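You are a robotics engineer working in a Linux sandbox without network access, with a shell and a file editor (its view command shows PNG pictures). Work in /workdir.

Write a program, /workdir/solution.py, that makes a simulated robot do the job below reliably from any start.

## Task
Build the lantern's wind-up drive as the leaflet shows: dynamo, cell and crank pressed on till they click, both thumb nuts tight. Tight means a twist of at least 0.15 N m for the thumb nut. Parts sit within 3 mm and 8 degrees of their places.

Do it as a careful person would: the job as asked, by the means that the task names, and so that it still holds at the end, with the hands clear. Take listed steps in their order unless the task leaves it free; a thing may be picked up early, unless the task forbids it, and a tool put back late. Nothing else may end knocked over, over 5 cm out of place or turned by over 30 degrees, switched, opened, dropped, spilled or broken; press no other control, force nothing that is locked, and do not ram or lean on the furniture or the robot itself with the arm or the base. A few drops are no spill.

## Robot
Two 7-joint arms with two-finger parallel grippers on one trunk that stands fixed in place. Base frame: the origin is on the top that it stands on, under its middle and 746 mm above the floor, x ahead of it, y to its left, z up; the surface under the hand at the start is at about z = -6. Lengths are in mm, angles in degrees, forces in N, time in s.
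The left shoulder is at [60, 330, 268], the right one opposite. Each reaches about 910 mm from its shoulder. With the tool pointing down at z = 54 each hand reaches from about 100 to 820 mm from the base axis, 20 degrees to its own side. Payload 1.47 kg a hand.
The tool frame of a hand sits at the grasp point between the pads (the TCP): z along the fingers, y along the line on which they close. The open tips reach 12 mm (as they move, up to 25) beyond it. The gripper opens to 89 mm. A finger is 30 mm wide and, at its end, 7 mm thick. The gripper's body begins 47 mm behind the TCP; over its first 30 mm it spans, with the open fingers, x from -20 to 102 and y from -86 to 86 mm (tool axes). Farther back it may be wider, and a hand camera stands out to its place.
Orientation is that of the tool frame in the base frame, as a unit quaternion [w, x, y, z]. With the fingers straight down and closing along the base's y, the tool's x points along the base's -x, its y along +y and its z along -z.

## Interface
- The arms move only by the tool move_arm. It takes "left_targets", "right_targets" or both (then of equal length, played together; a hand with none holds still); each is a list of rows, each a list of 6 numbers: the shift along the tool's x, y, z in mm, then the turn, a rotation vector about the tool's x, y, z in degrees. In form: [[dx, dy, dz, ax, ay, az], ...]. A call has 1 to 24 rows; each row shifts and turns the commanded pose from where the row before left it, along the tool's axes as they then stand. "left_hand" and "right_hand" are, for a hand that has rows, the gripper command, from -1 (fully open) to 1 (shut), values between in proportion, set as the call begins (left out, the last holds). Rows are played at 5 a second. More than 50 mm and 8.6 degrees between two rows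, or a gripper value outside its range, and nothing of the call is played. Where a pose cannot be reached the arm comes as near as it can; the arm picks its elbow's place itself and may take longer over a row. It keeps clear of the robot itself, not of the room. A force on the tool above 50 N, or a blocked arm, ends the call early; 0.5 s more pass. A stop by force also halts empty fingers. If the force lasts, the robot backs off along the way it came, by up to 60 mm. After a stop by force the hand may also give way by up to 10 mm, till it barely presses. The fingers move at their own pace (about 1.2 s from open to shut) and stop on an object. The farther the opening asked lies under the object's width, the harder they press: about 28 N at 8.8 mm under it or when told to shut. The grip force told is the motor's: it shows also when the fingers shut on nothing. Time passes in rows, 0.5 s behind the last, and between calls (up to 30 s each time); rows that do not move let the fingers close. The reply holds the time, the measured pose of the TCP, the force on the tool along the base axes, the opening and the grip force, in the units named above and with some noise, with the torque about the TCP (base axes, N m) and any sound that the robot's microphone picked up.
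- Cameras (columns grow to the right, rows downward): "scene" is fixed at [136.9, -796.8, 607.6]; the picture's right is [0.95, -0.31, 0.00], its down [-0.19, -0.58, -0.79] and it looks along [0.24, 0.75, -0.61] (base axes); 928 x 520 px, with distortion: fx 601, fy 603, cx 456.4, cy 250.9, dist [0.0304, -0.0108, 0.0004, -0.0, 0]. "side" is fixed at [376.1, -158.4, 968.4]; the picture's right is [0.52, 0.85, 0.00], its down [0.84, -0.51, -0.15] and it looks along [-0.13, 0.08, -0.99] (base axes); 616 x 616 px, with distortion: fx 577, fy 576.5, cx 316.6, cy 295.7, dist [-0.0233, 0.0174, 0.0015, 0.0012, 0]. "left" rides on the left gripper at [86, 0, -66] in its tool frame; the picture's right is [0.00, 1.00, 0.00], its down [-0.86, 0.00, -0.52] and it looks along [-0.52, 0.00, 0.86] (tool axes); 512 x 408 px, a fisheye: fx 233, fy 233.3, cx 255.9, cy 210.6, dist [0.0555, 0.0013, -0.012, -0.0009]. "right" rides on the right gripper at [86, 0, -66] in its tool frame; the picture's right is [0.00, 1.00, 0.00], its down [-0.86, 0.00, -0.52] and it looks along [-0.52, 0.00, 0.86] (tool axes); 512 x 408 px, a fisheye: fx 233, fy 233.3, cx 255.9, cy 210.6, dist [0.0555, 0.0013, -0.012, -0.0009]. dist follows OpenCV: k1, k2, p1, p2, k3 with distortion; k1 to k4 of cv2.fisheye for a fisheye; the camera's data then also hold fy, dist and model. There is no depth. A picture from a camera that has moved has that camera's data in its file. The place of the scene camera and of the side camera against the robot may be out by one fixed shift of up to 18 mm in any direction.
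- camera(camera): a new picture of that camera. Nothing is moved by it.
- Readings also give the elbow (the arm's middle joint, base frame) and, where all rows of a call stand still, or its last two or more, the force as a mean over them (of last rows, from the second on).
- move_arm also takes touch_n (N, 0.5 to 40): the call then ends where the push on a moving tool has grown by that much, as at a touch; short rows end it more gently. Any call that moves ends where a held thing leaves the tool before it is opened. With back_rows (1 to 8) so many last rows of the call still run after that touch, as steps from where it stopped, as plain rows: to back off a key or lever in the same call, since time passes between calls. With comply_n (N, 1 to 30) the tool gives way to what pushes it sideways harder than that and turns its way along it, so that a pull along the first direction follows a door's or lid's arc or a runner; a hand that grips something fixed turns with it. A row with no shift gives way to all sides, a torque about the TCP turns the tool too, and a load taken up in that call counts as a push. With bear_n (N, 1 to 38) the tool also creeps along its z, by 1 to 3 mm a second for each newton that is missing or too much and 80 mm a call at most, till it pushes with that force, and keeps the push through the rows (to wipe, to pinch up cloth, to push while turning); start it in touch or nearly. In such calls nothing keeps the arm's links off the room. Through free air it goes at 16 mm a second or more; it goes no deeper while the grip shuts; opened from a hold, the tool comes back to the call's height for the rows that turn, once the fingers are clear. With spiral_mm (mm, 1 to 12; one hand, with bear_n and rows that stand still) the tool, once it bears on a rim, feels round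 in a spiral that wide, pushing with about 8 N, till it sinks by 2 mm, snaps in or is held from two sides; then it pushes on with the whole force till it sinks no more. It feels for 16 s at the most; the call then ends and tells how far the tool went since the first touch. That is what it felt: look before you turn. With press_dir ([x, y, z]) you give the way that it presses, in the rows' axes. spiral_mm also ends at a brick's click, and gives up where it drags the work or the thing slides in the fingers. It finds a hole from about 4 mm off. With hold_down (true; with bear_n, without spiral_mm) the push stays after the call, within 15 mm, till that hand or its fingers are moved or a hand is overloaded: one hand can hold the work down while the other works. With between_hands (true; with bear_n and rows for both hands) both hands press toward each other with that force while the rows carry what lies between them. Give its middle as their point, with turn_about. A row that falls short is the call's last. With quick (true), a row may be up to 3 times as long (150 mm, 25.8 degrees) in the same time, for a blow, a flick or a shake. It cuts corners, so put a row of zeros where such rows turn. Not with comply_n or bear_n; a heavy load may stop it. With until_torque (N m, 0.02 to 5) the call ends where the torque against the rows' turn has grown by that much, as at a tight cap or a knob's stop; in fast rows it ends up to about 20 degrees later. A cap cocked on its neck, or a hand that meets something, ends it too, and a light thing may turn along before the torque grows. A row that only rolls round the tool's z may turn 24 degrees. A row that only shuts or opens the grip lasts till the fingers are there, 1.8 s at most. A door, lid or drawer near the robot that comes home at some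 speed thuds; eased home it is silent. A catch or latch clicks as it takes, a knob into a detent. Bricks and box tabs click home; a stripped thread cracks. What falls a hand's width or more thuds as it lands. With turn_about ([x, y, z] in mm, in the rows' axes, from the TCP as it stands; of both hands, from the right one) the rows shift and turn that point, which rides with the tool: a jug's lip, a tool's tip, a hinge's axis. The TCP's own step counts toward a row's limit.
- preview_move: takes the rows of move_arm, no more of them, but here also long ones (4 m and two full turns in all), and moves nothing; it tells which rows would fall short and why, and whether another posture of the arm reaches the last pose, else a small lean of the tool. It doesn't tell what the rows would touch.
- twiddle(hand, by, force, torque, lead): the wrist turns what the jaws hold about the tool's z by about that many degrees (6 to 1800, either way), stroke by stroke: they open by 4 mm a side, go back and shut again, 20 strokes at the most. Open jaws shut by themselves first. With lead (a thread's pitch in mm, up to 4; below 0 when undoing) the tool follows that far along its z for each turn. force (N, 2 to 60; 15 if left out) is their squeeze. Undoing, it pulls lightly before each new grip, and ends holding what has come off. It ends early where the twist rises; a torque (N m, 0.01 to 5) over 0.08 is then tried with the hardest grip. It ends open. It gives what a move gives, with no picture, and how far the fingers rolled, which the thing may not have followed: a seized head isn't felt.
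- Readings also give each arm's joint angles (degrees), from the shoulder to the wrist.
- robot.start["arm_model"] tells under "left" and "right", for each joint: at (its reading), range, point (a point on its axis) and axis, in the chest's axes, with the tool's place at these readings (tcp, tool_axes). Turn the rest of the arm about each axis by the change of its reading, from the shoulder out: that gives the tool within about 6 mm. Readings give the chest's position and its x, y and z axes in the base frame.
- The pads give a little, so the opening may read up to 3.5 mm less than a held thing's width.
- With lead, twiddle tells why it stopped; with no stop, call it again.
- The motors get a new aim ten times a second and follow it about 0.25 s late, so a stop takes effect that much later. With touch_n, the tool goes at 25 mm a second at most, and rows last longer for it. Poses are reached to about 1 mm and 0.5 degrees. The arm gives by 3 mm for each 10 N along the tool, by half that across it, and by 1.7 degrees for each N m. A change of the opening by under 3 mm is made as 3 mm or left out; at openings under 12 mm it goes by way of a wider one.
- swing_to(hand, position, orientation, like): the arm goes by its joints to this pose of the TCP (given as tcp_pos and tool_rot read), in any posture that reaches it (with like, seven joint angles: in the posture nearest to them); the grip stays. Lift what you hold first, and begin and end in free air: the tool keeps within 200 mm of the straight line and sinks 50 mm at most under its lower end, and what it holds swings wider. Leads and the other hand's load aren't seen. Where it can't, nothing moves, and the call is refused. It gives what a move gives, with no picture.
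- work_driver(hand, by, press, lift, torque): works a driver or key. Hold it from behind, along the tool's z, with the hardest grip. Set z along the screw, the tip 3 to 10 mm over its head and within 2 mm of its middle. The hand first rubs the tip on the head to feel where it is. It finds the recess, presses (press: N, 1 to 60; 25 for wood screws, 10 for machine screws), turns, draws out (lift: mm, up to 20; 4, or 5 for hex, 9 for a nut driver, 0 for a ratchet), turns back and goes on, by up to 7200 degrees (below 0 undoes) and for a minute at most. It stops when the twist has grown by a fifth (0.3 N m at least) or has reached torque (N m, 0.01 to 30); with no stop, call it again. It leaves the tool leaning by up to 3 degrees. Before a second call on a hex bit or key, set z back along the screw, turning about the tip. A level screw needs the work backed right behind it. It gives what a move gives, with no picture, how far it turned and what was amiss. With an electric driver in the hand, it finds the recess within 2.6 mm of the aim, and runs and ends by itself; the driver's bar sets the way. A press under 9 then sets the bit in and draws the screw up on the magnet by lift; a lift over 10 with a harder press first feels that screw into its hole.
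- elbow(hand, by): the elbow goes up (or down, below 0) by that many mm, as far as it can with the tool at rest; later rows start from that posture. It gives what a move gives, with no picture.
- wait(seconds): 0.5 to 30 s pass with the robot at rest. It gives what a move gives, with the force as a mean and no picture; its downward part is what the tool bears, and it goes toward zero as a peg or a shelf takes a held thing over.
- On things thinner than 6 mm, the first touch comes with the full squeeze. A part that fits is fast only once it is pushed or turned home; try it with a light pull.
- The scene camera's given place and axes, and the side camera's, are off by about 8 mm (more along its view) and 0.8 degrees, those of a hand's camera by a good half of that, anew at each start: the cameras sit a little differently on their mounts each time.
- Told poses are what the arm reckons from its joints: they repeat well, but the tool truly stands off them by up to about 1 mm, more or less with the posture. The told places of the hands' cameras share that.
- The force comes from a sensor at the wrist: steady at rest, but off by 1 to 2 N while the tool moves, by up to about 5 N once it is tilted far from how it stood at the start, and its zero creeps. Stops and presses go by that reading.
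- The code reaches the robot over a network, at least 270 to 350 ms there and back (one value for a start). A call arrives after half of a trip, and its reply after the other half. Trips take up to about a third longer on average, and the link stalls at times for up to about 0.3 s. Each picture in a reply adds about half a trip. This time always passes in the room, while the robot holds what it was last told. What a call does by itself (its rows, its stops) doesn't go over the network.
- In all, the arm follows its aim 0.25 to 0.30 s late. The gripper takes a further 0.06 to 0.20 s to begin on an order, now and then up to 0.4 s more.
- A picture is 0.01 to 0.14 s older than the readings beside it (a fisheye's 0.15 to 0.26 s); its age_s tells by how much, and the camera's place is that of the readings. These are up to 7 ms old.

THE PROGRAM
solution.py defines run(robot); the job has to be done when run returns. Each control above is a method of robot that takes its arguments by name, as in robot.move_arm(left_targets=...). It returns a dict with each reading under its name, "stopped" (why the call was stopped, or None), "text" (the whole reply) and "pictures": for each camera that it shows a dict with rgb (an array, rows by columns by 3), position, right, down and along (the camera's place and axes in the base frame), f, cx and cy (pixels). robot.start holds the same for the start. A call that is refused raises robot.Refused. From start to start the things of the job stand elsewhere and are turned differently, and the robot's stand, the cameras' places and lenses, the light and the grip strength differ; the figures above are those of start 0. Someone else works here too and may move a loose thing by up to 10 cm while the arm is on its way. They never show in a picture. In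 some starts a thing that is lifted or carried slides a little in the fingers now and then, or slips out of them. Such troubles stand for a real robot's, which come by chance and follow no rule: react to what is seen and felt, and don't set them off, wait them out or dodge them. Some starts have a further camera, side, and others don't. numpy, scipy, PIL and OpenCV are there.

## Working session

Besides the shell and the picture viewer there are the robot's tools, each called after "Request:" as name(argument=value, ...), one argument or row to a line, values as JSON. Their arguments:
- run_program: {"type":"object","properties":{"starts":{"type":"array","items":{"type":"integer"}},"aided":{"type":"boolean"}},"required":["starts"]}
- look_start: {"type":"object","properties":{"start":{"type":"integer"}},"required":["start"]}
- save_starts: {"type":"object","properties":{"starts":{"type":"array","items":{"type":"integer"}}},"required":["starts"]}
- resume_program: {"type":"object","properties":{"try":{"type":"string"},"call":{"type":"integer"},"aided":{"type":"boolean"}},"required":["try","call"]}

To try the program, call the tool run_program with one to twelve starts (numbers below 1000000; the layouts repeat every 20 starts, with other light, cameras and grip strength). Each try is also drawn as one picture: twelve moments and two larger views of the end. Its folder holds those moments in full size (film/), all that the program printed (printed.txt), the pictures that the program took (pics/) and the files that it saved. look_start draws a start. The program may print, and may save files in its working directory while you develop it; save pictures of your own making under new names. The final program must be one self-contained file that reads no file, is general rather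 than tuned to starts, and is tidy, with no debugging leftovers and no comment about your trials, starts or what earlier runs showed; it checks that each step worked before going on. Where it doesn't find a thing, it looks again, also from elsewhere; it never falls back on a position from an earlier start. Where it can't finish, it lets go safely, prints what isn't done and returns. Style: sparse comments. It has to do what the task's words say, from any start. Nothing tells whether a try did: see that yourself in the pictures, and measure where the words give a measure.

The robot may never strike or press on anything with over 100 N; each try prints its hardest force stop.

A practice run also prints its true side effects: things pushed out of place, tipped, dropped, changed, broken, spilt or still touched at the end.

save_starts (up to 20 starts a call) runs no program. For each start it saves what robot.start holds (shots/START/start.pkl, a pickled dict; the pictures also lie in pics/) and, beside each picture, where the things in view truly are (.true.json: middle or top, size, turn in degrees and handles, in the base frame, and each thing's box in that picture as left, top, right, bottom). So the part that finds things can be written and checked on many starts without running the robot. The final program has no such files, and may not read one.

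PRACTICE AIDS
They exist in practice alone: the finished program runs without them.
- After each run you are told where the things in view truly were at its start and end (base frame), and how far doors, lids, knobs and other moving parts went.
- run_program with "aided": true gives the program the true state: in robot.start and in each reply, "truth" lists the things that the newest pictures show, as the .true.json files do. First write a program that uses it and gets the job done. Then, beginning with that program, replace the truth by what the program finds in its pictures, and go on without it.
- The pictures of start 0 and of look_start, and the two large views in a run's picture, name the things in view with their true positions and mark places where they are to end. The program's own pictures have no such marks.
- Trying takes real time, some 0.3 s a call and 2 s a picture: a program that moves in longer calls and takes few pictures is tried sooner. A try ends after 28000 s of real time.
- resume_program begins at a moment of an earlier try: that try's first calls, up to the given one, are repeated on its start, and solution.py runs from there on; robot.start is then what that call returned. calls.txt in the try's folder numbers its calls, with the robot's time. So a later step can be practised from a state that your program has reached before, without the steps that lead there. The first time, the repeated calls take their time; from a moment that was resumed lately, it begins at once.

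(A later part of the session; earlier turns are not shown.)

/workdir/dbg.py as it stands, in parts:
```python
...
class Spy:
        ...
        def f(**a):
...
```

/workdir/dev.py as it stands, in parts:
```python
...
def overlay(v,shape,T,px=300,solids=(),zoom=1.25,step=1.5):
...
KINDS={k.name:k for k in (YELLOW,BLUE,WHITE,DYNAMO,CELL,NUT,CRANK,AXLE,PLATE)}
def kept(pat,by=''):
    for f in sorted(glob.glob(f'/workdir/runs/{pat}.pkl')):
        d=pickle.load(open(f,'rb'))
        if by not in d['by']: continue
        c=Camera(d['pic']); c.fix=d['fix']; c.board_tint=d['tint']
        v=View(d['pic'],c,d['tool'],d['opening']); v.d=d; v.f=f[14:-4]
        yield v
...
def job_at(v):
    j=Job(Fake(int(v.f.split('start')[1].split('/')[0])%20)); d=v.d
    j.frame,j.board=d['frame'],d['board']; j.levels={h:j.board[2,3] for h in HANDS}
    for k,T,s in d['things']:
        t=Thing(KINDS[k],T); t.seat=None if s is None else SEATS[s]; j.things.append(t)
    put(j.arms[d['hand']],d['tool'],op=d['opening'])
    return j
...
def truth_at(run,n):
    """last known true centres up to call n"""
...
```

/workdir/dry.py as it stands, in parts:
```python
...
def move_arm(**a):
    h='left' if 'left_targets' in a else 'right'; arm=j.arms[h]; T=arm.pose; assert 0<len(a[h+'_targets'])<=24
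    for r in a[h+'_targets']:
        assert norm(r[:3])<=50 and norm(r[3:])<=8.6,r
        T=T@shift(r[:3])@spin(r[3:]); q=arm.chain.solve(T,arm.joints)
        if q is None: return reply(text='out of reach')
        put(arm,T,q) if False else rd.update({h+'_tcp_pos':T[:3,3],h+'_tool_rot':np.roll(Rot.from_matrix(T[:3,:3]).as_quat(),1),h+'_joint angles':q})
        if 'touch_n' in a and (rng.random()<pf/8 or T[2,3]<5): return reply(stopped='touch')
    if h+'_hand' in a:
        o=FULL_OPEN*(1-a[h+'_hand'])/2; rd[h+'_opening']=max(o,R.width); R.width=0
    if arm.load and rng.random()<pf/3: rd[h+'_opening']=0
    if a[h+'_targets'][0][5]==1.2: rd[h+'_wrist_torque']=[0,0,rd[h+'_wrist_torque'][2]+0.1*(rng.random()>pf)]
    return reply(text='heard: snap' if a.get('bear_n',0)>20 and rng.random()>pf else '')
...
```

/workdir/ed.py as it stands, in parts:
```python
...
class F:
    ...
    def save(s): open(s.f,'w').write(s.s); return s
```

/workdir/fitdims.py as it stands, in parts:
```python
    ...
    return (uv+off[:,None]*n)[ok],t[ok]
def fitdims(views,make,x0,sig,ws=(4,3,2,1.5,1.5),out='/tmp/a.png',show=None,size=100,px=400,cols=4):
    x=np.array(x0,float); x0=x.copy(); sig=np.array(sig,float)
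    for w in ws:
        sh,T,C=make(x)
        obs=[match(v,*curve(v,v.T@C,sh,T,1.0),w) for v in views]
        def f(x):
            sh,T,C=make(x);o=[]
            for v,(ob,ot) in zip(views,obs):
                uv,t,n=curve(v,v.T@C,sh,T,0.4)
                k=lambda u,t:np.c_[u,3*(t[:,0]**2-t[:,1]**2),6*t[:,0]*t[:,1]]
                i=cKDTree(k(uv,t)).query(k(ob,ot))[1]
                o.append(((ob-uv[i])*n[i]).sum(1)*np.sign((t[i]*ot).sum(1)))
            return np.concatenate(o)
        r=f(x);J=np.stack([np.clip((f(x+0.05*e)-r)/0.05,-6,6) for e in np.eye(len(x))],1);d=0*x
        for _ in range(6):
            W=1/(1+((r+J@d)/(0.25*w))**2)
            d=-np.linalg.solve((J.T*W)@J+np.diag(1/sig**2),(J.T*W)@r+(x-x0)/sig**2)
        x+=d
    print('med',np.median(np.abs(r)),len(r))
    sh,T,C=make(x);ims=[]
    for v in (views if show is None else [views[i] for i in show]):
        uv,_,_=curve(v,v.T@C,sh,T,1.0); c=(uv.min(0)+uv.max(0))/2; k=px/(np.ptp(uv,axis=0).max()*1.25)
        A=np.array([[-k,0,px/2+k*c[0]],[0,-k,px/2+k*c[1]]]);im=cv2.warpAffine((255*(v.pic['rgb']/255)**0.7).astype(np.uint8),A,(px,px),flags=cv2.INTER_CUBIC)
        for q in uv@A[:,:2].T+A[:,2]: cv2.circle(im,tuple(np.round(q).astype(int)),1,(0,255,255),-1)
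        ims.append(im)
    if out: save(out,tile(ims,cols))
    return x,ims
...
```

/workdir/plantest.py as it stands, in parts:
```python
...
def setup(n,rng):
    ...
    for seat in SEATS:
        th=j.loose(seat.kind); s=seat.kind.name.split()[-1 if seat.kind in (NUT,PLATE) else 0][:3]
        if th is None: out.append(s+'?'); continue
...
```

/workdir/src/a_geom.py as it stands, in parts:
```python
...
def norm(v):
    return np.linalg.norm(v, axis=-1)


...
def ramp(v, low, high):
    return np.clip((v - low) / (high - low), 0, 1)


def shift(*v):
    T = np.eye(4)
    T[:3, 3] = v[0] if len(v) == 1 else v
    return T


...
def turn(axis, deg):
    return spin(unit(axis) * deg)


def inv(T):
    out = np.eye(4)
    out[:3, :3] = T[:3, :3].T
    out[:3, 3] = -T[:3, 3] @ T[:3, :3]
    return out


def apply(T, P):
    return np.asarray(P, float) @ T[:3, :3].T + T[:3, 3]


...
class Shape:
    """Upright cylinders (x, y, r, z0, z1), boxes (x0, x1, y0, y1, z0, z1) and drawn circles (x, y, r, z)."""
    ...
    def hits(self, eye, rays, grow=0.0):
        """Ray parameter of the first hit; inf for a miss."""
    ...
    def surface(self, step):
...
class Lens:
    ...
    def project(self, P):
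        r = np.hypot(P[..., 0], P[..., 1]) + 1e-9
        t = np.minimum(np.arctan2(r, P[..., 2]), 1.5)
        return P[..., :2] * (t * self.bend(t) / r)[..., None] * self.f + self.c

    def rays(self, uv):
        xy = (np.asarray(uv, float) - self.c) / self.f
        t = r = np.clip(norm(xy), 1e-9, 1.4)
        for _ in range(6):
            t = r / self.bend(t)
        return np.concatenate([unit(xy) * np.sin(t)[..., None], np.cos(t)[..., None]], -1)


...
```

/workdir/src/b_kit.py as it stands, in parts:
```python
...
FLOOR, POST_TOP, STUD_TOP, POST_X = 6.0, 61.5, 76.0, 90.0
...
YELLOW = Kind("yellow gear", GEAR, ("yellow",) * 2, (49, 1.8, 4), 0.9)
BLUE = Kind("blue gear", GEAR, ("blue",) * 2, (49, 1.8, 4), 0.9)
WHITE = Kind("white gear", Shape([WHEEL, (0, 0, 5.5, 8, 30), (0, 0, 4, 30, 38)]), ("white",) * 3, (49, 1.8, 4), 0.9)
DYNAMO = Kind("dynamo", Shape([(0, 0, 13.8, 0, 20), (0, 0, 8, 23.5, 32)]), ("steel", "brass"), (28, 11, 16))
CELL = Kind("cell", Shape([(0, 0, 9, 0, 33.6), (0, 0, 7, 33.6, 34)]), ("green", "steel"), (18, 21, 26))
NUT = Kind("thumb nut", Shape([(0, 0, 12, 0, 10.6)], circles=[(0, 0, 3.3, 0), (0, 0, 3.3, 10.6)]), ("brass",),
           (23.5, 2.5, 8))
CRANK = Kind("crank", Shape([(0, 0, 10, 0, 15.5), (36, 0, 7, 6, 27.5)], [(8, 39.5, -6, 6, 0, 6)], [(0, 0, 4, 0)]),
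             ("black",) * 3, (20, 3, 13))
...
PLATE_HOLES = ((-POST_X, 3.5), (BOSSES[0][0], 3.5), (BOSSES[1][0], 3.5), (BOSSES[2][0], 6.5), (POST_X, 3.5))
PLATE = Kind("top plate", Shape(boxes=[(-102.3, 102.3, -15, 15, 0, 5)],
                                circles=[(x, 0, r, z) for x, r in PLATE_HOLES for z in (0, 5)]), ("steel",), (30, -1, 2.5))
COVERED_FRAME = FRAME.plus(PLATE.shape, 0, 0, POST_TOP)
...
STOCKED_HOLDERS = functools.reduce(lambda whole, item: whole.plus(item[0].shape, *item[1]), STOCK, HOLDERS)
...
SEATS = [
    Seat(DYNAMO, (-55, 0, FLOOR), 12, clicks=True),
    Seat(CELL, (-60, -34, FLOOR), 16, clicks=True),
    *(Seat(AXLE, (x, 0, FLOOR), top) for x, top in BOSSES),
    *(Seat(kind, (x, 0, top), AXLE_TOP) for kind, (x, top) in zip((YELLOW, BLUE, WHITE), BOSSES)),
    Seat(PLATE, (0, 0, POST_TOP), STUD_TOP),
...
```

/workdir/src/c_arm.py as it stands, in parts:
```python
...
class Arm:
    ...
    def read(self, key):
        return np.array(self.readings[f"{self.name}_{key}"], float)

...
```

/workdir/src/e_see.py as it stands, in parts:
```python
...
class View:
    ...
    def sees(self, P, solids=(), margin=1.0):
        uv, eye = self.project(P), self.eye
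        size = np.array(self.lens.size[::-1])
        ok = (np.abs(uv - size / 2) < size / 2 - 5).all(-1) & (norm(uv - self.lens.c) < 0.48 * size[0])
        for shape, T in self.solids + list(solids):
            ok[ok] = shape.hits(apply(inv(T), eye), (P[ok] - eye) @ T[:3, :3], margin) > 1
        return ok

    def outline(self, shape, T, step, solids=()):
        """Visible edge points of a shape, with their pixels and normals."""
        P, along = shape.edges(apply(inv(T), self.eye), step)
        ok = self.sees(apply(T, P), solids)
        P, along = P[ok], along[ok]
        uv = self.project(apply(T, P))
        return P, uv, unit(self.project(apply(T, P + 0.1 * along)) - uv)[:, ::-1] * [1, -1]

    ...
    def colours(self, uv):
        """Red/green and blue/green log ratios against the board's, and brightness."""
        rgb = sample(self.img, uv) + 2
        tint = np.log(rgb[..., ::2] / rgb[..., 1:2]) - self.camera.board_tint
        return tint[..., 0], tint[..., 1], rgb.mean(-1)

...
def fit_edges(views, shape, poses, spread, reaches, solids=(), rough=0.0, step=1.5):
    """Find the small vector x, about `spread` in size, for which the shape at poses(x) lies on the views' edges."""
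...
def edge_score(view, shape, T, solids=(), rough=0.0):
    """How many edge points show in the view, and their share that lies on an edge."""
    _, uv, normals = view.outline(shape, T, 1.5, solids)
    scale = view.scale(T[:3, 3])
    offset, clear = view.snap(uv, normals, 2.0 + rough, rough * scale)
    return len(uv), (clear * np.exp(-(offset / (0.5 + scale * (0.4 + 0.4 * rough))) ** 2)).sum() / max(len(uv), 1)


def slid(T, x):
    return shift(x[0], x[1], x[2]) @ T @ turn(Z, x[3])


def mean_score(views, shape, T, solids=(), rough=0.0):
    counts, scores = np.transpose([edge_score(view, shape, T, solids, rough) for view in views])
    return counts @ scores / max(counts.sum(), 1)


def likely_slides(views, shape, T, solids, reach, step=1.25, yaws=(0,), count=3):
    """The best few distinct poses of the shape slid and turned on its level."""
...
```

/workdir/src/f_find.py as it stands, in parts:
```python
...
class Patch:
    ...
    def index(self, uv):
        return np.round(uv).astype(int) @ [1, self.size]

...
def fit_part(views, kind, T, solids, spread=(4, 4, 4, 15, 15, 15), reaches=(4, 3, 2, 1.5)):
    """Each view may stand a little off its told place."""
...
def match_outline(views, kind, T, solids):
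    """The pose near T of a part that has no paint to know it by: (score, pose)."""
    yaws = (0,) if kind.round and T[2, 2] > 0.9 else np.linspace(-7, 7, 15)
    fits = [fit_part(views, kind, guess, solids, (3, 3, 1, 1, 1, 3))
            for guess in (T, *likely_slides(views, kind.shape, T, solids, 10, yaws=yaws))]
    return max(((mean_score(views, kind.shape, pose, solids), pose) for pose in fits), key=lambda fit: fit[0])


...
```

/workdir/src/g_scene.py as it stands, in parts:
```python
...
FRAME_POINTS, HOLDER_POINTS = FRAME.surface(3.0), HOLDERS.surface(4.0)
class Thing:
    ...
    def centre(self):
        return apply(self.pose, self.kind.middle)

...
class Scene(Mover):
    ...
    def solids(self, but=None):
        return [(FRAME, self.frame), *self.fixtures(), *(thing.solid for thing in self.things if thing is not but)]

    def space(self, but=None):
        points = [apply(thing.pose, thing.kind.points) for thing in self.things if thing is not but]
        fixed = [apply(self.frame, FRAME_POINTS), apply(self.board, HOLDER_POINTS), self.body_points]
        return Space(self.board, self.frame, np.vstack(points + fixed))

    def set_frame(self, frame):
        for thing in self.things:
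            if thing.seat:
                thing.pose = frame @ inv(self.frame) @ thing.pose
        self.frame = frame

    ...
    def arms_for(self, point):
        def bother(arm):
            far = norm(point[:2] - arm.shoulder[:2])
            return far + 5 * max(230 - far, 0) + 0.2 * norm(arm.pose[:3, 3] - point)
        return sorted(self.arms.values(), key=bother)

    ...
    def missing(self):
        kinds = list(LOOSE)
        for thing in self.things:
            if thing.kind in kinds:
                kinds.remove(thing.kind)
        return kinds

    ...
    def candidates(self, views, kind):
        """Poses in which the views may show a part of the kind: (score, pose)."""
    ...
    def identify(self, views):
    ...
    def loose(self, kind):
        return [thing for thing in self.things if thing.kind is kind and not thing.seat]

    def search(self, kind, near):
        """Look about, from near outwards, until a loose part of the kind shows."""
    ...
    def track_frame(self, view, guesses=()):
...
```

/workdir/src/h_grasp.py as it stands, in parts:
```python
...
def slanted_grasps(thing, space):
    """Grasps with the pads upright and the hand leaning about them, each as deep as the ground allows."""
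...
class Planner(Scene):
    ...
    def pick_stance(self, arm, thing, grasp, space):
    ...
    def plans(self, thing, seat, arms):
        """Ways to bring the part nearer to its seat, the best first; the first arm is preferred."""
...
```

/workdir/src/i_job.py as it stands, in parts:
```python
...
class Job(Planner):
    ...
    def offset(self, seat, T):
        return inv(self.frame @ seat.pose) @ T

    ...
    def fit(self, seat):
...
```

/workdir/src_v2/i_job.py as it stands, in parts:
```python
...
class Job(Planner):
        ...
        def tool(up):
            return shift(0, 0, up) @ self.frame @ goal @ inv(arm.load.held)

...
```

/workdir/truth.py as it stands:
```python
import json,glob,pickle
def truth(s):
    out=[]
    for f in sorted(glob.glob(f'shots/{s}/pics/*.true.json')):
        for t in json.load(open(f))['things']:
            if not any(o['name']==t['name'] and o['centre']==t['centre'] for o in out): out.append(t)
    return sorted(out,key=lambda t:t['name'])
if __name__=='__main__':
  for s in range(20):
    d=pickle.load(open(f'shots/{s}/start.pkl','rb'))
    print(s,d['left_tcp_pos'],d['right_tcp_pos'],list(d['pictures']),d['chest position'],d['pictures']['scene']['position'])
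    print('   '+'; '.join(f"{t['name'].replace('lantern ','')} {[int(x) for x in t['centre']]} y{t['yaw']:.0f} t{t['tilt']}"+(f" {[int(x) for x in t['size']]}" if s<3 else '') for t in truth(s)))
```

```bash
cd /workdir && cat > /tmp/s.py <<'E'
exec(open('dev.py').read())
for s in map(int,sys.argv[1].split(',')):
    allv=list(kept(f'011_start{s}/k*'))
    groups=[list(g) for k,g in itertools.groupby(allv,lambda v:v.d['by']) if k=='look_search']
    seen=set()
    for vs in groups:
        vs=vs[:3]; j=job_at(vs[-1]); miss=j.missing(); tr=truth_at(f'011_start{s}',vs[-1].d['n'])
        key=tuple((k.name,*tr[k.name][0]) for k in miss)
        if key in seen: continue
        seen.add(key); n0=len(j.things); sco=[]; j.robot.note=lambda *a:sco.append(round(a[2],2)); t0=time.time(); j.identify(vs)
        print(s,vs[0].d['n'],[(k.name,apply(inv(j.frame),tr[k.name][0]).round().tolist()) for k in miss],'->',' '.join(f"{t.kind.name[:3]}{min([norm(t.centre-c) for c in tr.get(t.kind.name,[])]+[999]):.0f} tilt{t.tilt:.0f}" for t in j.things[n0:]),np.array(sco),f'{time.time()-t0:.0f}s',end=' ')
        for t in j.things[n0:]:
            seat=next(x for x in SEATS if x.kind is t.kind and not any(o.seat is x for o in j.things))
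            ps=j.plans(t,seat,j.arms_for(t.centre)); print([(p.direct,round(float(p.cost),1)) for p in ps[:2]],end='')
        print(flush=True)
E
(python3 - 0,1,2,14 < /tmp/s.py & python3 - 5,13 < /tmp/s.py >/tmp/o2; wait; cat /tmp/o2)
```

```text
0 597 [('thumb nut', [-90.0, -1.0, 72.0])] -> thu1 tilt0 [0.96] 3s [(False, 6.3), (False, 6.4)]
1 542 [('thumb nut', [-90.0, 1.0, 73.0])] ->  [0.25] 0s 
1 697 [('crank', [179.0, 7.0, 9.0])] -> cra1 tilt96 [0.54] 13s [(False, 20.5), (False, 20.8)]
2 423 [('white gear', [224.0, 44.0, 19.0])] -> whi1 tilt0 [1.] 3s [(True, 0.4), (True, 0.5)]
14 87 [('dynamo', [-160.0, -227.0, 4.0])] ->  [0.12] 0s 
5 374 [('white gear', [82.0, 30.0, 26.0])] -> whi3 tilt5 [0.89] 4s [(True, 3.6), (True, 3.8)]
13 114 [('dynamo', [41.0, -189.0, 16.0])] -> dyn1 tilt0 [0.39] 4s [(True, 2.4), (True, 2.6)]
13 192 [('cell', [19.0, 84.0, 9.0])] -> cel1 tilt90 [0.71] 3s [(False, 22.7), (False, 22.8)]
13 391 [('yellow gear', [-181.0, 79.0, 9.0])] -> yel1 tilt0 [0.92] 3s [(True, 0.3), (True, 0.4)]
13 461 [('blue gear', [-219.0, -75.0, 9.0])] -> blu1 tilt0 [0.97] 3s [(True, 3.3), (True, 5.3)]
13 529 [('white gear', [225.0, -3.0, 19.0])] -> whi1 tilt0 [0.95] 4s [(True, 0.1), (True, 0.1)]
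13 768 [('thumb nut', [64.0, -37.0, 11.0])] ->  [0.25] 0s 
```

```bash
cd /workdir && cat > /tmp/s.py <<'E'
exec(open('dev.py').read())
import collections
pos=collections.defaultdict(list);neg=collections.defaultdict(list)
for s in (0,1,2,3,4,5,13,14):
  if sys.argv[1]=='a':
    for v in kept(f'011_start{s}/k*','check_'):
        j=job_at(v); j.robot.note=lambda *a:None
        th=max((t for t in j.things if t.seat),key=lambda t:SEATS.index(t.seat))
        for t in j.things:
            if t.seat and t is not th: t.pose=j.frame@t.seat.pose
        try: j.track_frame(v)
        except Trouble: print('lost',v.f); continue
        def sc(k,T,but):
            so=j.solids(but); T=fit_part([v],k,T,so,(0.1,0.1,2,0.1,0.1,3)); return edge_score(v,k.shape,T,so,k.rough)[1],T
        a,T=sc(th.kind,th.pose,th); pos[th.kind.name].append(f'{100*a:.0f}/{j.offset(th.seat,T)[2,3]:.0f}')
        i=SEATS.index(th.seat)+1
        if i<len(SEATS): neg[SEATS[i].kind.name].append(f'{100*sc(SEATS[i].kind,j.frame@SEATS[i].pose,None)[0]:.0f}')
  else:
    vs=list(kept(f'011_start{s}/k*','look_inspect')); L=open(f'runs/011_start{s}/log.txt').read()
    for m in re.finditer(r'## @(\d+) inspect (axle|top plate) ([\d.]+) (\[.*?\])',L):
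        g=[v for v in vs if v.d['n']<=int(m.group(1))][-3:]; j=job_at(g[-1]); k=KINDS[m.group(2)]
        th=min(j.loose(k),key=lambda t:norm(t.centre-eval(m.group(4)))); a,T=match_outline(g,k,th.pose,j.solids(th))
        e=min(norm(apply(T,k.middle)-c) for c in truth_at(f'011_start{s}',g[-1].d['n'])[k.name])
        pos[k.name].append(f'{100*a:.0f}/{e:.1f}')
for k in pos: print(k,*pos[k],'| NEG',*neg[k])
E
(python3 - a < /tmp/s.py & python3 - b < /tmp/s.py >/tmp/o2; wait; cat /tmp/o2)
```

```text
lost 011_start13/k0739
dynamo 42/0 36/-1 41/2 38/2 36/2 39/-1 33/-0 38/-1 37/1 40/1 33/2 31/2 32/2 34/2 43/0 34/-0 | NEG
cell 50/2 43/-0 47/1 52/-1 46/0 53/-1 50/0 50/-1 25/6 29/4 41/2 50/0 52/-1 41/2 43/2 33/2 35/2 | NEG 12 12 6 13 7 12 3 8 7 13 25 16 26 20 11 9
axle 39/1 51/-1 31/-1 43/-1 29/0 47/1 51/-1 37/0 49/0 45/-0 47/-1 42/0 28/-0 13/0 55/0 49/-1 30/-1 19/-1 48/-1 51/1 50/0 56/-1 32/-0 55/-0 | NEG 79 0 11 12 8 5 11 21 4 0 9 15 5 6 11 16 8 7 9 16 13 9 11 0 7 14 10 5 6 3 9 7 11 18
yellow gear 51/0 54/1 47/-0 51/0 50/1 48/-1 47/1 | NEG 12 11 16 8 12 16 13
blue gear 52/1 49/-0 53/0 52/0 55/0 49/0 54/0 | NEG 6 15 14 5 8 14 7
white gear 52/1 53/1 57/-0 58/-0 48/1 51/-0 | NEG 9 8 7 16 11 14 12
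top plate 77/2 83/1 80/1 78/1 75/1 77/2 | NEG 12 10 5 4 12 5
thumb nut 58/7 64/-1 64/-0 62/5 62/2 67/-0 39/-0 59/-0 60/4 61/-1 56/1 62/5 62/-1 57/-1 58/6 57/5 61/3 55/1 63/1 62/4 58/0 26/1 54/-0 47/-0 58/4 58/-4 31/-3 43/-0 48/-4 59/6 47/2 61/1 54/3 58/4 12/2 52/6 61/0 63/1 58/3 52/-2 52/-0 48/1 62/0 | NEG 6 0 7 0 22 5 3 0 19 0 16 0 0 11 1 5 5 0 11 0 5 0 0 0 0 0 4 11 0 7
crank 37/-1 38/-3 35/1 49/2 43/2 42/2 40/-2 29/-2 | NEG 13 6 8 11 16 3 18 11 13 11 5 7 6 20 8 10 7 13 13
axle 45/1.0 45/2.3 37/1.1 55/1.3 48/1.1 46/0.9 52/1.3 63/1.8 62/1.2 49/2.0 60/1.6 64/1.6 55/1.1 55/1.2 60/1.4 43/1.1 62/1.6 40/1.5 56/1.6 58/1.3 58/0.4 53/0.4 64/1.1 36/1.0 47/1.1 42/2.2 | NEG
top plate 64/0.5 69/1.1 70/1.3 64/0.9 65/1.1 58/1.0 | NEG
```

```bash
cd /workdir && cat > /tmp/s.py <<'E'
exec(open('dev.py').read())
ims=[]
for s in (1,13):
    for v in kept(f'011_start{s}/k0[5-9]*','check_'):
        j=job_at(v); o=[]; j.robot.note=lambda *a:o.append(a)
        th=max((t for t in j.things if t.seat),key=lambda t:SEATS.index(t.seat))
        if th.kind is not NUT: continue
        z0=j.offset(th.seat,th.pose)[2,3]
        try: j.track_frame(v)
        except Trouble: pass
        so=j.solids(th); T=fit_part([v],NUT,th.pose,so,(0.1,0.1,2,0.1,0.1,3)); z=j.offset(th.seat,T)[2,3]
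        print(v.f,round(o[0][1],2),o[0][2],round(z0,1),round(z,1))
        if z<-1.5 and len(ims)<4:
            im=cv2.resize(v.img.astype(np.uint8),None,fx=1.5,fy=1.5,interpolation=cv2.INTER_CUBIC)
            for sh,P,c in ((COVERED_FRAME,j.frame,(0,255,255)),(NUT.shape,T,(0,0,255))):
                for q in v.outline(sh,P,2)[1]: cv2.circle(im,tuple(np.round((q+.5)*1.5-.5).astype(int)),1,c,-1)
            ims.append(im)
save(np.hstack(ims[:1]+ims[-1:]),'/tmp/a.png') if 0 else cv2.imwrite('/tmp/a.png',np.hstack(ims[:1]+ims[-1:])[...,::-1])
E
python3 - < /tmp/s.py
```

```text
011_start1/k0509 0.48 [-0.11  0.03] -0.5 -0.3
011_start1/k0523 0.5 [ 0.38 -0.32] 0.0 -0.2
011_start1/k0538 0.48 [ 0.82 -2.49] -0.3 -0.3
011_start1/k0617 0.52 [  8.04 -10.58] 4.5 4.2
011_start1/k0633 0.44 [ 0.6  -4.32] 0.0 -0.6
011_start1/k0646 0.51 [ 0.32 -3.62] 3.8 1.1
011_start13/k0635 0.54 [-1.93 -5.82] 5.9 6.5
011_start13/k0643 0.51 [-2.89 -6.48] 3.9 1.9
011_start13/k0657 0.55 [-2.56 -7.44] 5.3 1.2
011_start13/k0682 0.53 [ 1.27 -7.02] 1.0 3.0
011_start13/k0695 0.64 [ 1.61 -6.82] 0.8 3.5
011_start13/k0733 0.58 [ 0.02 -5.17] 2.4 2.2
011_start13/k0739 0.25 [ 9.27 -5.78] 0.0 1.2Traceback (most recent call last):
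  File "<stdin>", line 18, in <module>
    return _nx.concatenate(arrs, 1, dtype=dtype, casting=casting)
           ~~~~~~~~~~~~~~~^^^^^^^^^^^^^^^^^^^^^^^^^^^^^^^^^^^^^^^
ValueError: need at least one array to concatenate
```

View /tmp/a.png

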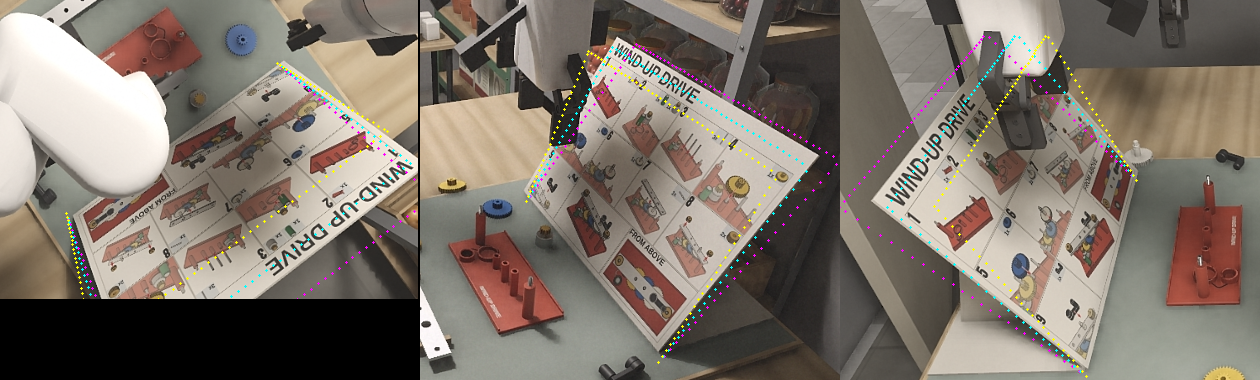

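```bash
cd /workdir && sed -i 's/for s in (1,13):/for s in (2,3,14):/; s/k0\[5-9\]\*/k*/; s/^        print(v.f.*/        if z<-1.5: print(v.f,round(o[0][1],2),o[0][2],round(z0,1),round(z,1))/' /tmp/s.py && rm /tmp/a.png; python3 - < /tmp/s.py
```

```text
011_start3/k0574 0.46 [-1.65 -3.88] 0.0 -3.7
011_start3/k0590 0.56 [-0.5  -2.51] 0.1 -3.3
011_start3/k0617 0.4 [-1.16 -1.52] 0.7 -3.7
011_start14/k1025 0.43 [-0.34 -2.88] 0.0 -1.7
```

View /tmp/a.png

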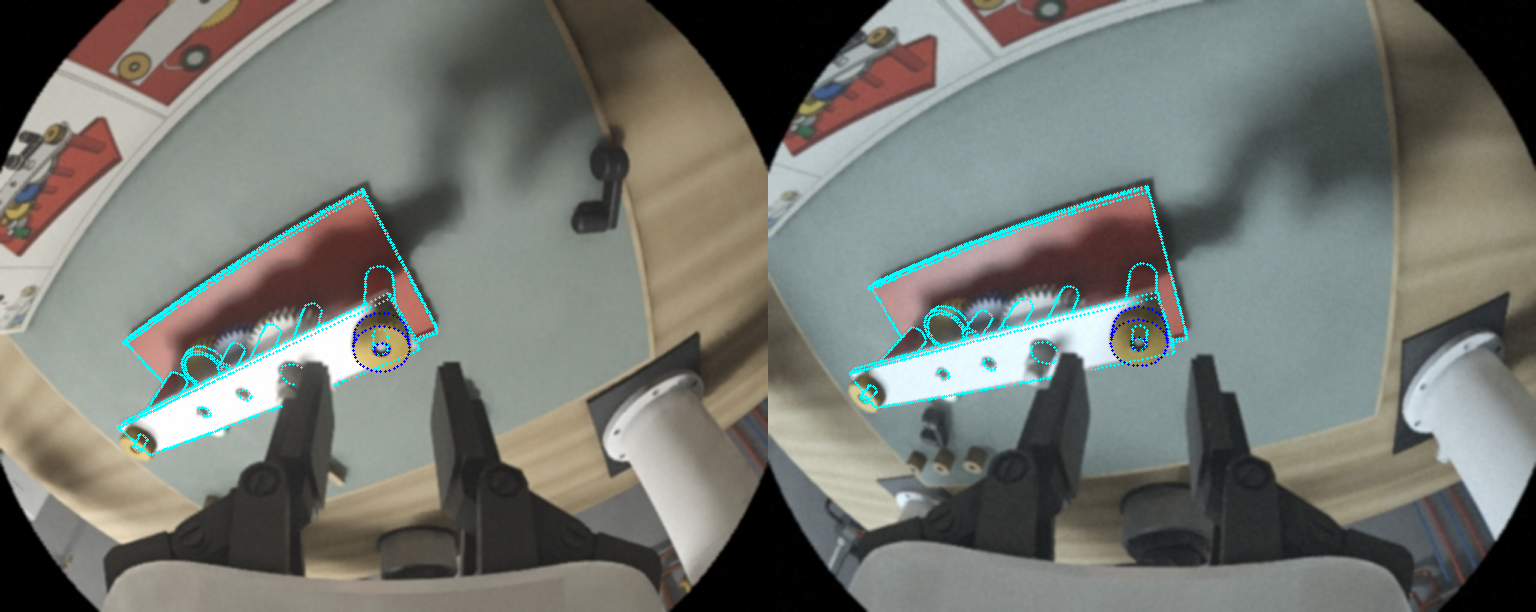

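```bash
cd /workdir && cat > bench.py <<'E'
# frame tracking against logged truth; argv[1] = patch file
exec(open('/workdir/dev.py').read())
def bench(tag,runs=[f'011_start{s}' for s in (0,1,2,3,13,14)],covered=True):
    allE=[];bad=[];S=[]
    for r in runs:
        for v in kept(f'{r}/k*'):
            if not v.d['by'].startswith(('check_','mount_')): continue
            tr=[t for t in v.d['truth'] if 'frame' in t['name']]; pl=[t for t in v.d['truth'] if 'plate' in t['name']]
            if not tr or tr[0]['tilt']>1: continue
            if covered!=any(k=='top plate' and s is not None for k,T,s in v.d['things']): continue
            j=job_at(v); o=[]; j.robot.note=lambda *a:o.append(a); j.strictness=0
            T=shift(*tr[0]['centre'][:2],j.frame[2,3])@turn(Z,tr[0]['yaw'])
            rng=np.random.default_rng(v.d['n']); j.set_frame(slid(T,rng.normal(size=4)*[2,2,0,1]))
            for t in j.things:
                if t.seat and t.kind is not NUT: t.pose=j.frame@t.seat.pose
            j.track_frame(v); p=[apply(inv(T),v.tool[:3,3])[0],0,0]
            e=apply(inv(T)@j.frame,p)[:2]-p[:2]; allE.append(e); S.append(o[0][1])
            if norm(e)>1.9: bad.append(f"{v.f[9:]}:{e[0]:.1f},{e[1]:.1f}")
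    E=np.array(allE); print(tag,len(E),'rms',np.sqrt((E**2).mean(0)),'score',np.percentile(S,[0,10,50]),*bad,flush=True)
E
cat > /tmp/s.py <<'E'
exec(open('bench.py').read())
if sys.argv[1]=='a':
    bench('base'); bench('base open',covered=False)
else:
    # refine plate model in covered views
    vs=[v for s in (0,1,2,3,13,14) for v in kept(f'011_start{s}/k*','look_inspect') ]
    L={s:open(f'runs/011_start{s}/log.txt').read() for s in (0,1,2,3,13,14)}
    for s in L:
        n=int(re.search(r'@(\d+) inspect top',L[s]).group(1)); g=[v for v in vs if f'start{s}/' in v.f and v.d['n']<=n][-3:]
        j=job_at(g[-1]); th=j.loose(PLATE)[0]; so=j.solids(th); res=[]
        for l,w,h in itertools.product((101.5,102.3,103),(14.5,15,15.5),(4,5,6)):
            sh=Shape(boxes=[(-l,l,-w,w,0,h)],circles=[(x,0,r,z) for x,r in PLATE_HOLES for z in (0,h)])
            T=slid(th.pose,fit_edges(g,sh,lambda x:[slid(th.pose,x)]*3,[3,3,3,2],(4,3,2,1.5),so)); res.append((mean_score(g,sh,T,so),l,w,h,T[2,3]-j.board[2,3]))
        print(s,np.array(sorted(res)[::-1][:3]).ravel())
E
(python3 - a < /tmp/s.py & python3 - b < /tmp/s.py >/tmp/o2; wait; cat /tmp/o2)
```

```text
base 72 rms [0.88 0.93] score [0.36 0.42 0.51] 3/k0446:-0.5,-2.1 3/k0462:1.2,-2.1 3/k0489:-1.0,-2.2 3/k0617:-0.9,-2.3 13/k0682:2.1,-0.5 13/k0695:2.0,-0.8 14/k1010:3.1,2.1
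base open 114 rms [0.81 0.66] score [0.32 0.43 0.52] 0/k0399:-1.8,0.9 0/k0431:-0.9,2.0 2/k0299:0.5,2.2 2/k0307:0.6,2.2
0 [  0.65 102.3   15.     5.    11.6    0.64 102.3   15.     4.    12.61   0.64 102.3   15.     6.    10.61]
1 [  0.69 102.3   15.     4.    13.05   0.69 102.3   15.     5.    12.1    0.67 103.    15.     4.    13.02]
2 [  0.7  103.    15.     6.    11.13   0.7  103.    15.     5.    11.84   0.68 101.5   15.     6.    11.19]
3 [  0.63 103.    15.     5.    11.81   0.63 102.3   15.     5.    11.95   0.62 103.    15.     6.    10.96]
13 [  0.68 103.    15.5    4.    12.43   0.67 102.3   15.5    4.    12.44   0.67 103.    15.5    5.    11.57]
14 [  0.6  103.    15.     4.    12.96   0.6  102.3   15.     4.    13.32   0.58 102.3   15.     5.    12.7 ]
```

```bash
cd /workdir && cat > /tmp/s.py <<'E'
exec(open('bench.py').read())
if sys.argv[1]=='a':
    old=View.__init__
    for K in (40,90):
        def init(s,*a):
            old(s,*a); b=cv2.GaussianBlur(s.img,(0,0),0.5)+6; s.img=np.dstack([s.img,60+K*np.log(b[...,0]/b[...,1])])
        View.__init__=init
        bench(f'chroma{K}')
else:
    def red_score(view,shape,T,solids):
        _,uv,n=view.outline(shape,T,1.5,solids)
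        uv=np.vstack([uv+s*n for s in (-3,-1.5,1.5,3)]); rays=view.lens.rays(uv)@view.pose[:3,:3].T
        e=apply(inv(T),view.eye); far=shape.hits(e,rays@T[:3,:3]); d=np.minimum(far,400)
        P=view.eye+rays*d[:,None]; want=np.isfinite(far)&(apply(inv(T),P)[:,2]<POST_TOP+0.01)&view.sees(P,solids,0)
        red,blue,_=view.colours(uv); isred=ramp(red,0.25,0.55)*(blue>-0.6*red)
        return np.mean((2*want-1)*(2*isred-1))
    def find_level(views, shape, T, solids=(), riders=(), reach=10.0, yaw=5.0):
        def hiding(pose): return [*solids, *((rider, pose @ place) for rider, place in riders)]
        fits = []
        for guess in (T, *likely_slides(views, shape, T, hiding(T), reach, reach / 8, np.linspace(-yaw, yaw, 15),count=N)):
            pose = slid(guess, fit_edges(views, shape, lambda x: [slid(guess, x)] * len(views), [5, 5, 0.01, 3], RE, hiding(guess), step=2.0))
            fits.append((mean_score(views, shape, pose, hiding(pose))+W*red_score(views[0],shape,pose,hiding(pose)), pose))
        return max(fits, key=lambda fit: fit[0])
    for W,N,RE in ((0,6,(2,1.5,1.5)),(0.7,6,(2,1.5,1.5))): bench(f'red{W} {N}')
E
(python3 - a < /tmp/s.py & python3 - b < /tmp/s.py >/tmp/o2; wait; cat /tmp/o2)
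```

```text
chroma40 72 rms [0.79 0.94] score [0.36 0.43 0.52] 3/k0446:-0.6,-2.1 3/k0462:-0.4,-2.2 3/k0489:-1.0,-2.2 3/k0604:-1.5,-2.6 3/k0617:-0.8,-2.4 13/k0682:2.1,-0.4 13/k0695:2.1,-0.8
chroma90 72 rms [0.86 0.91] score [0.37 0.43 0.52] 3/k0446:-0.5,-2.2 3/k0462:-0.4,-2.2 3/k0489:-1.0,-2.2 3/k0617:-0.7,-2.4 13/k0682:2.1,-0.5 13/k0695:2.0,-0.8 14/k1010:2.9,2.2
red0 6 72 rms [1.02 0.94] score [0.36 0.41 0.51] 2/k0736:-3.7,1.0 2/k0750:-1.9,0.9 3/k0446:-0.5,-2.2 3/k0462:1.2,-2.1 3/k0489:-1.0,-2.2 3/k0617:-0.8,-2.3 13/k0682:2.1,-0.4 13/k0695:2.2,-0.8 14/k1010:3.1,2.1
red0.7 6 72 rms [0.94 0.96] score [0.72 0.85 1.04] 2/k0736:-3.7,1.0 3/k0446:-0.5,-2.2 3/k0462:1.2,-2.1 3/k0489:-1.0,-2.2 3/k0604:-1.5,-2.6 3/k0617:-0.8,-2.3 13/k0682:2.1,-0.4 13/k0695:2.2,-0.8 14/k1010:0.3,2.0
```

```bash
cd /workdir && cat > /tmp/s.py <<'E'
exec(open('dev.py').read())
vs=[v for v in kept('011_start13/k0[789]*','look_search') if v.d['n']>=768][:12]; j=job_at(vs[0]); j.robot.note=lambda *a:None
c=truth_at('011_start13',vs[2].d['n'])['thumb nut'][0]
ims=[overlay(v,NUT.shape,shift(c-NUT.middle),150,j.solids(),zoom=4) for v in vs]
cv2.imwrite('/tmp/a.png',np.vstack([np.hstack(ims[:6]),np.hstack(ims[6:])])[...,::-1])
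print([(int(v.sees(c[None],j.solids())[0]),*np.round([x[0] for x in v.colours(v.project(c[None]+[5,0,5]))],2).tolist()) for v in vs[:6]])
for n in (3,6,9): print([(round(s,2),round(norm(apply(T,NUT.middle)-c))) for s,T in j.candidates(vs[:n],NUT)])
E
python3 - < /tmp/s.py | sed 's/\(\.[0-9][0-9]\)[0-9]*/\1/g'
```

```text
[(0, 0.2, -0.31, 132.25), (0, 0.06, -0.0, 117.56), (1, 0.22, -0.43, 111.62), (0, 0.05, 0.04, 186.18), (1, 0.31, -0.31, 46.45), (1, 0.31, -0.29, 55.46)]
[]
[(np.float64(0.67), 1)]
[(np.float64(0.57), 1)]
```

View /tmp/a.png

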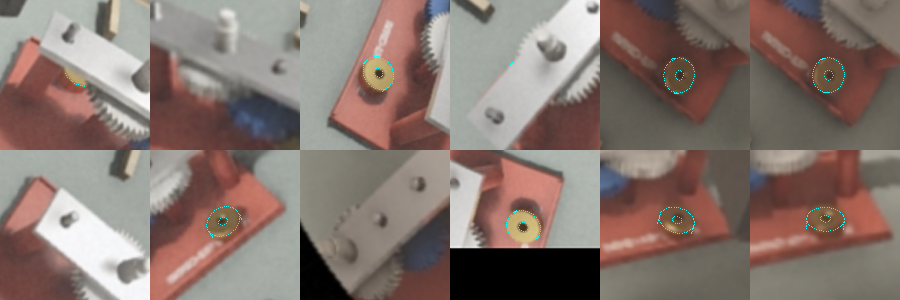

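```bash
cd /workdir && sed -i 's/^def fit_frame.*/def find_level(v,s,T,*a,**k): return 0.5*(rng.random()>pf\/3),T\ndef match_outline(v,k,T,s): return 0.6,T/' dry.py && cat > /tmp/s.py <<'E'
exec(open('dev.py').read())
vs=[v for v in kept('011_start13/k0[78]*','look_search') if v.d['n']>=768][:6]; j=job_at(vs[0]); j.robot.note=lambda *a:None
j.identify(vs); t=j.things[-1]; seat=next(x for x in SEATS if x.kind is t.kind and not any(o.seat is x for o in j.things))
print([(p.direct,round(float(p.cost),1),round(p.grasp.lean)) for p in j.plans(t,seat,j.arms_for(t.centre))[:3]])
E
python3 - < /tmp/s.py; (timeout 500 python3 dry.py 0 0 0 2>&1 | tail -8 & timeout 500 python3 dry.py 14 1 0.1 2>&1 | grep -v "^Trying" | sort | uniq -c | tail -14 > /tmp/o2; wait; cat /tmp/o2)
```

```text
[(False, 17.4, 30), (False, 17.4, 30), (False, 18.5, 30)]
done
12 85
      1 1 73
      1 TROUBLE something is in the way at the dynamo
      1 TROUBLE the cell slipped out
     14 TROUBLE the left arm fell short
      1 stopped the left arm fell short
```

```bash
cd /workdir && (timeout 570 python3 plantest.py 0,1,2,3,4,5,6,7,8,9 0 & timeout 570 python3 plantest.py 10,11,12,13,14,15,16,17,18,19 0 > /tmp/o2; wait; cat /tmp/o2)
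```

```text
Traceback (most recent call last):
  File "/workdir/plantest.py", line 30, in <module>
    ps=j.plans(th,seat,j.arms_for(th.centre))
                                  ^^^^^^^^^
AttributeError: 'list' object has no attribute 'centre'
Traceback (most recent call last):
  File "/workdir/plantest.py", line 30, in <module>
    ps=j.plans(th,seat,j.arms_for(th.centre))
                                  ^^^^^^^^^
AttributeError: 'list' object has no attribute 'centre'
```

```bash
cd /workdir && sed -i 's/th=j.loose(seat.kind);/th=min(j.loose(seat.kind),key=lambda t:t.tilt,default=None);/' plantest.py && sed -i "s/if q is None: return reply(text='out of reach')/if q is None: print('OOR',arm.joints.round(),T[:3,3].round()); return reply(text='out of reach')/" dry.py && (timeout 500 python3 dry.py 14 1 0.1 2>&1 | grep -v "^Trying" | head -8; timeout 470 python3 plantest.py 0,1,2,3,4,5,6,7,8 0 ) & (timeout 570 python3 plantest.py 9,10,11,12,13,14,15,16,17,18,19 0 > /tmp/o2); wait; cat /tmp/o2
```

```text
TROUBLE something is in the way at the dynamo
TROUBLE the cell slipped out
OOR [-121.  -60.   51.  134.   42.   92. -132.] [308. 533. 278.]
TROUBLE the left arm fell short
OOR [-111.  -56.   51.  132.   40.   90. -120.] [346. 502. 285.]
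TROUBLE the left arm fell short
OOR [-111.  -56.   51.  132.   40.   90. -120.] [309. 539. 303.]
OOR [-111.  -56.   51.  132.   40.   90. -120.] [344. 502. 288.]
0 cel lR33(33,33,90) lR11(33,40,17); whi rd4(20,20,0); nut rR8(30,30,0); cra rR9(66,13,11) 35s
1 dyn rd7(20,20,0); cel rR24(0,65,25); nut rR7(10,10,0); cra rR26(0,0,90) rR11(45,34,11) 80s
2 dyn lR9(26,38,0); cel rR9(57,33,0); nut rR13(20,71,39); cra rR23(0,65,32) 81s
3 cel lR8(33,57,0); nut rR9(20,20,0); cra rR11(45,23,22) 42s
4 dyn rd6(27,0,0); cel lR10(20,62,8); cra rR12(66,34,11) 46s
5 cel lR8(33,57,0); nut rR8(20,20,0); cra rR26(20,20,90) rR11(33,35,22) 49s
6 cel lR12(33,57,0); cra lR11(57,22,11) 29s
7 cel lR9(33,57,0); cra rR12(33,35,22) 29s
8 cel lR14(20,70,0); cra rR13(0,68,22) 33s
9 cel lR12(20,70,0); cra rR10(45,34,11) 36s
10 cel rR10(33,57,0); cra rR9(66,13,11) 30s
11 cel rR8(33,57,0); cra lR10(57,17,11) 26s
12 cel lR8(33,57,0); whi rd5(30,30,0); cra rR12(45,29,11) 29s
13 cel lR25(0,0,90) lR9(57,33,0); axl ld4(30,30,0); axl ld4(20,20,0); axl ld4(20,20,0); cra rR10(57,22,11) 52s
14 dyn rR12(20,56,12); cel lR9(57,33,0); whi ld5(9,10,0); nut rR11(0,5,39); cra lR14(20,59,11) 58s
15 cel NOPLAN; whi ld5(12,10,0); cra rR18(20,59,22) 40s
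16 cel rR28(0,0,90) rR10(20,62,8); nut rR9(30,30,0); cra rR22(20,38,32) 47s
17 cel rR10(33,57,0); nut rR8(20,20,0); cra rR14(45,35,22) 35s
18 cel rR13(33,57,0); cra lR11(57,22,11) 32s
19 dyn lR10(33,45,12); cel lR9(20,70,0); nut rR14(0,51,39); cra rR10(57,22,11) 34s
```

```bash
cd /workdir && cat > /tmp/s.py <<'E'
exec(open('plantest.py').read().split("for n in map(int")[0])
for seed in range(5):
    j=setup(15,np.random.default_rng(15+seed)); th=j.loose(CELL)[0]; sp=j.space(th)
    gs=list(slanted_grasps(th,sp)); 
    print(th.centre,apply(inv(j.board),th.centre),th.pose[:3,2],len(gs),[sum(bool(j.pick_stance(a,th,g,sp)) for g in gs) for a in j.arms.values()],len(j.plans(th,SEATS[1],j.arms_for(th.centre))))
print([(t.kind.name,t.centre.round()) for t in j.things if norm(t.centre-th.centre)<130])
a=[cv2.imread(f) for f in sorted(glob.glob('shots/15/pics/*.png')) if 'scene' in f]; cv2.imwrite('/tmp/a.png',a[0])
E
python3 - < /tmp/s.py
```

```text
[170. 211.  14.] [-222.43 -187.97    9.  ] [ 0. -1.  0.] 198 [0, 0] 0
[170. 211.  14.] [-222.43 -187.97    9.  ] [ 0.87 -0.5   0.  ] 182 [11, 27] 14
[170. 211.  14.] [-222.43 -187.97    9.  ] [-0.71 -0.71  0.  ] 184 [11, 11] 34
[170. 211.  14.] [-222.43 -187.97    9.  ] [0. 1. 0.] 198 [0, 0] 0
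[170. 211.  14.] [-222.43 -187.97    9.  ] [ 0.97 -0.26  0.  ] 186 [0, 3] 4
[('axle', array([218., 201.,  38.])), ('axle', array([215., 156.,  38.])), ('axle', array([211., 111.,  38.])), ('cell', array([170., 211.,  14.]))]
```

View /tmp/a.png

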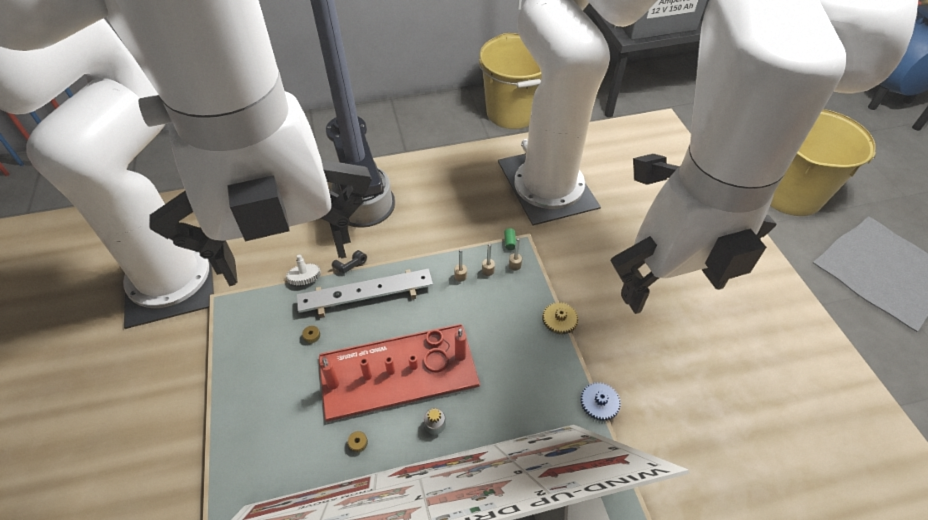

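```bash
cd /workdir && cat > /tmp/s.py <<'E'
exec(open('plantest.py').read().split("for n in map(int")[0])
im=np.full((620,1500,3),255,np.uint8); rows=[]
col={YELLOW:(0,200,200),BLUE:(255,0,0),WHITE:(160,160,160),CELL:(0,160,0),NUT:(0,100,200),DYNAMO:(200,0,200),CRANK:(0,0,0)}
for n in range(20):
    j=setup(n,np.random.default_rng(n))
    for t in j.things:
        if t.kind in col:
            b=apply(inv(j.board),t.centre); c=t.centre
            others=[o for o in j.things if o is not t]
            rows.append((t.kind.name,min(norm((o.centre-c)[:2]) for o in others),norm((j.space(t).points-c)[:,:2]).min(),min(norm(c[:2]-a.shoulder[:2]) for a in j.arms.values()),norm(c[:2])))
            cv2.circle(im,(int(450-c[1]*.9),int(600-c[0]*.9)),4,col[t.kind],-1); cv2.circle(im,(int(1200+b[0]*.8),int(300-b[1]*.8)),4,col[t.kind],-1)
for y in(-330,330,0): cv2.circle(im,(int(450-y*.9),int(600-54*(y!=0))),55,(0,0,255),1)
cv2.rectangle(im,(1200-208,300-264),(1200+208,460),(0,0,255),1)
for p in apply(inv(j.board),np.vstack([apply(j.board,FRAME_POINTS),apply(j.board,STOCKED_HOLDERS.surface(4))])): im[int(300-p[1]*.8),int(1200+p[0]*.8)]=(0,0,255)
cv2.imwrite('/tmp/a.png',im)
for k in col: print(k.name,np.array([r[1:] for r in rows if r[0]==k.name]).min(0).round())
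E
python3 - < /tmp/s.py
```

```text
yellow gear [ 58.  44. 230. 178.]
blue gear [ 48.  37. 173. 254.]
white gear [ 63.  44. 153. 177.]
cell [ 42.  27. 162. 125.]
thumb nut [ 38.  25. 147. 103.]
dynamo [ 40.  30. 147. 145.]
crank [ 54.  30. 143. 117.]
```

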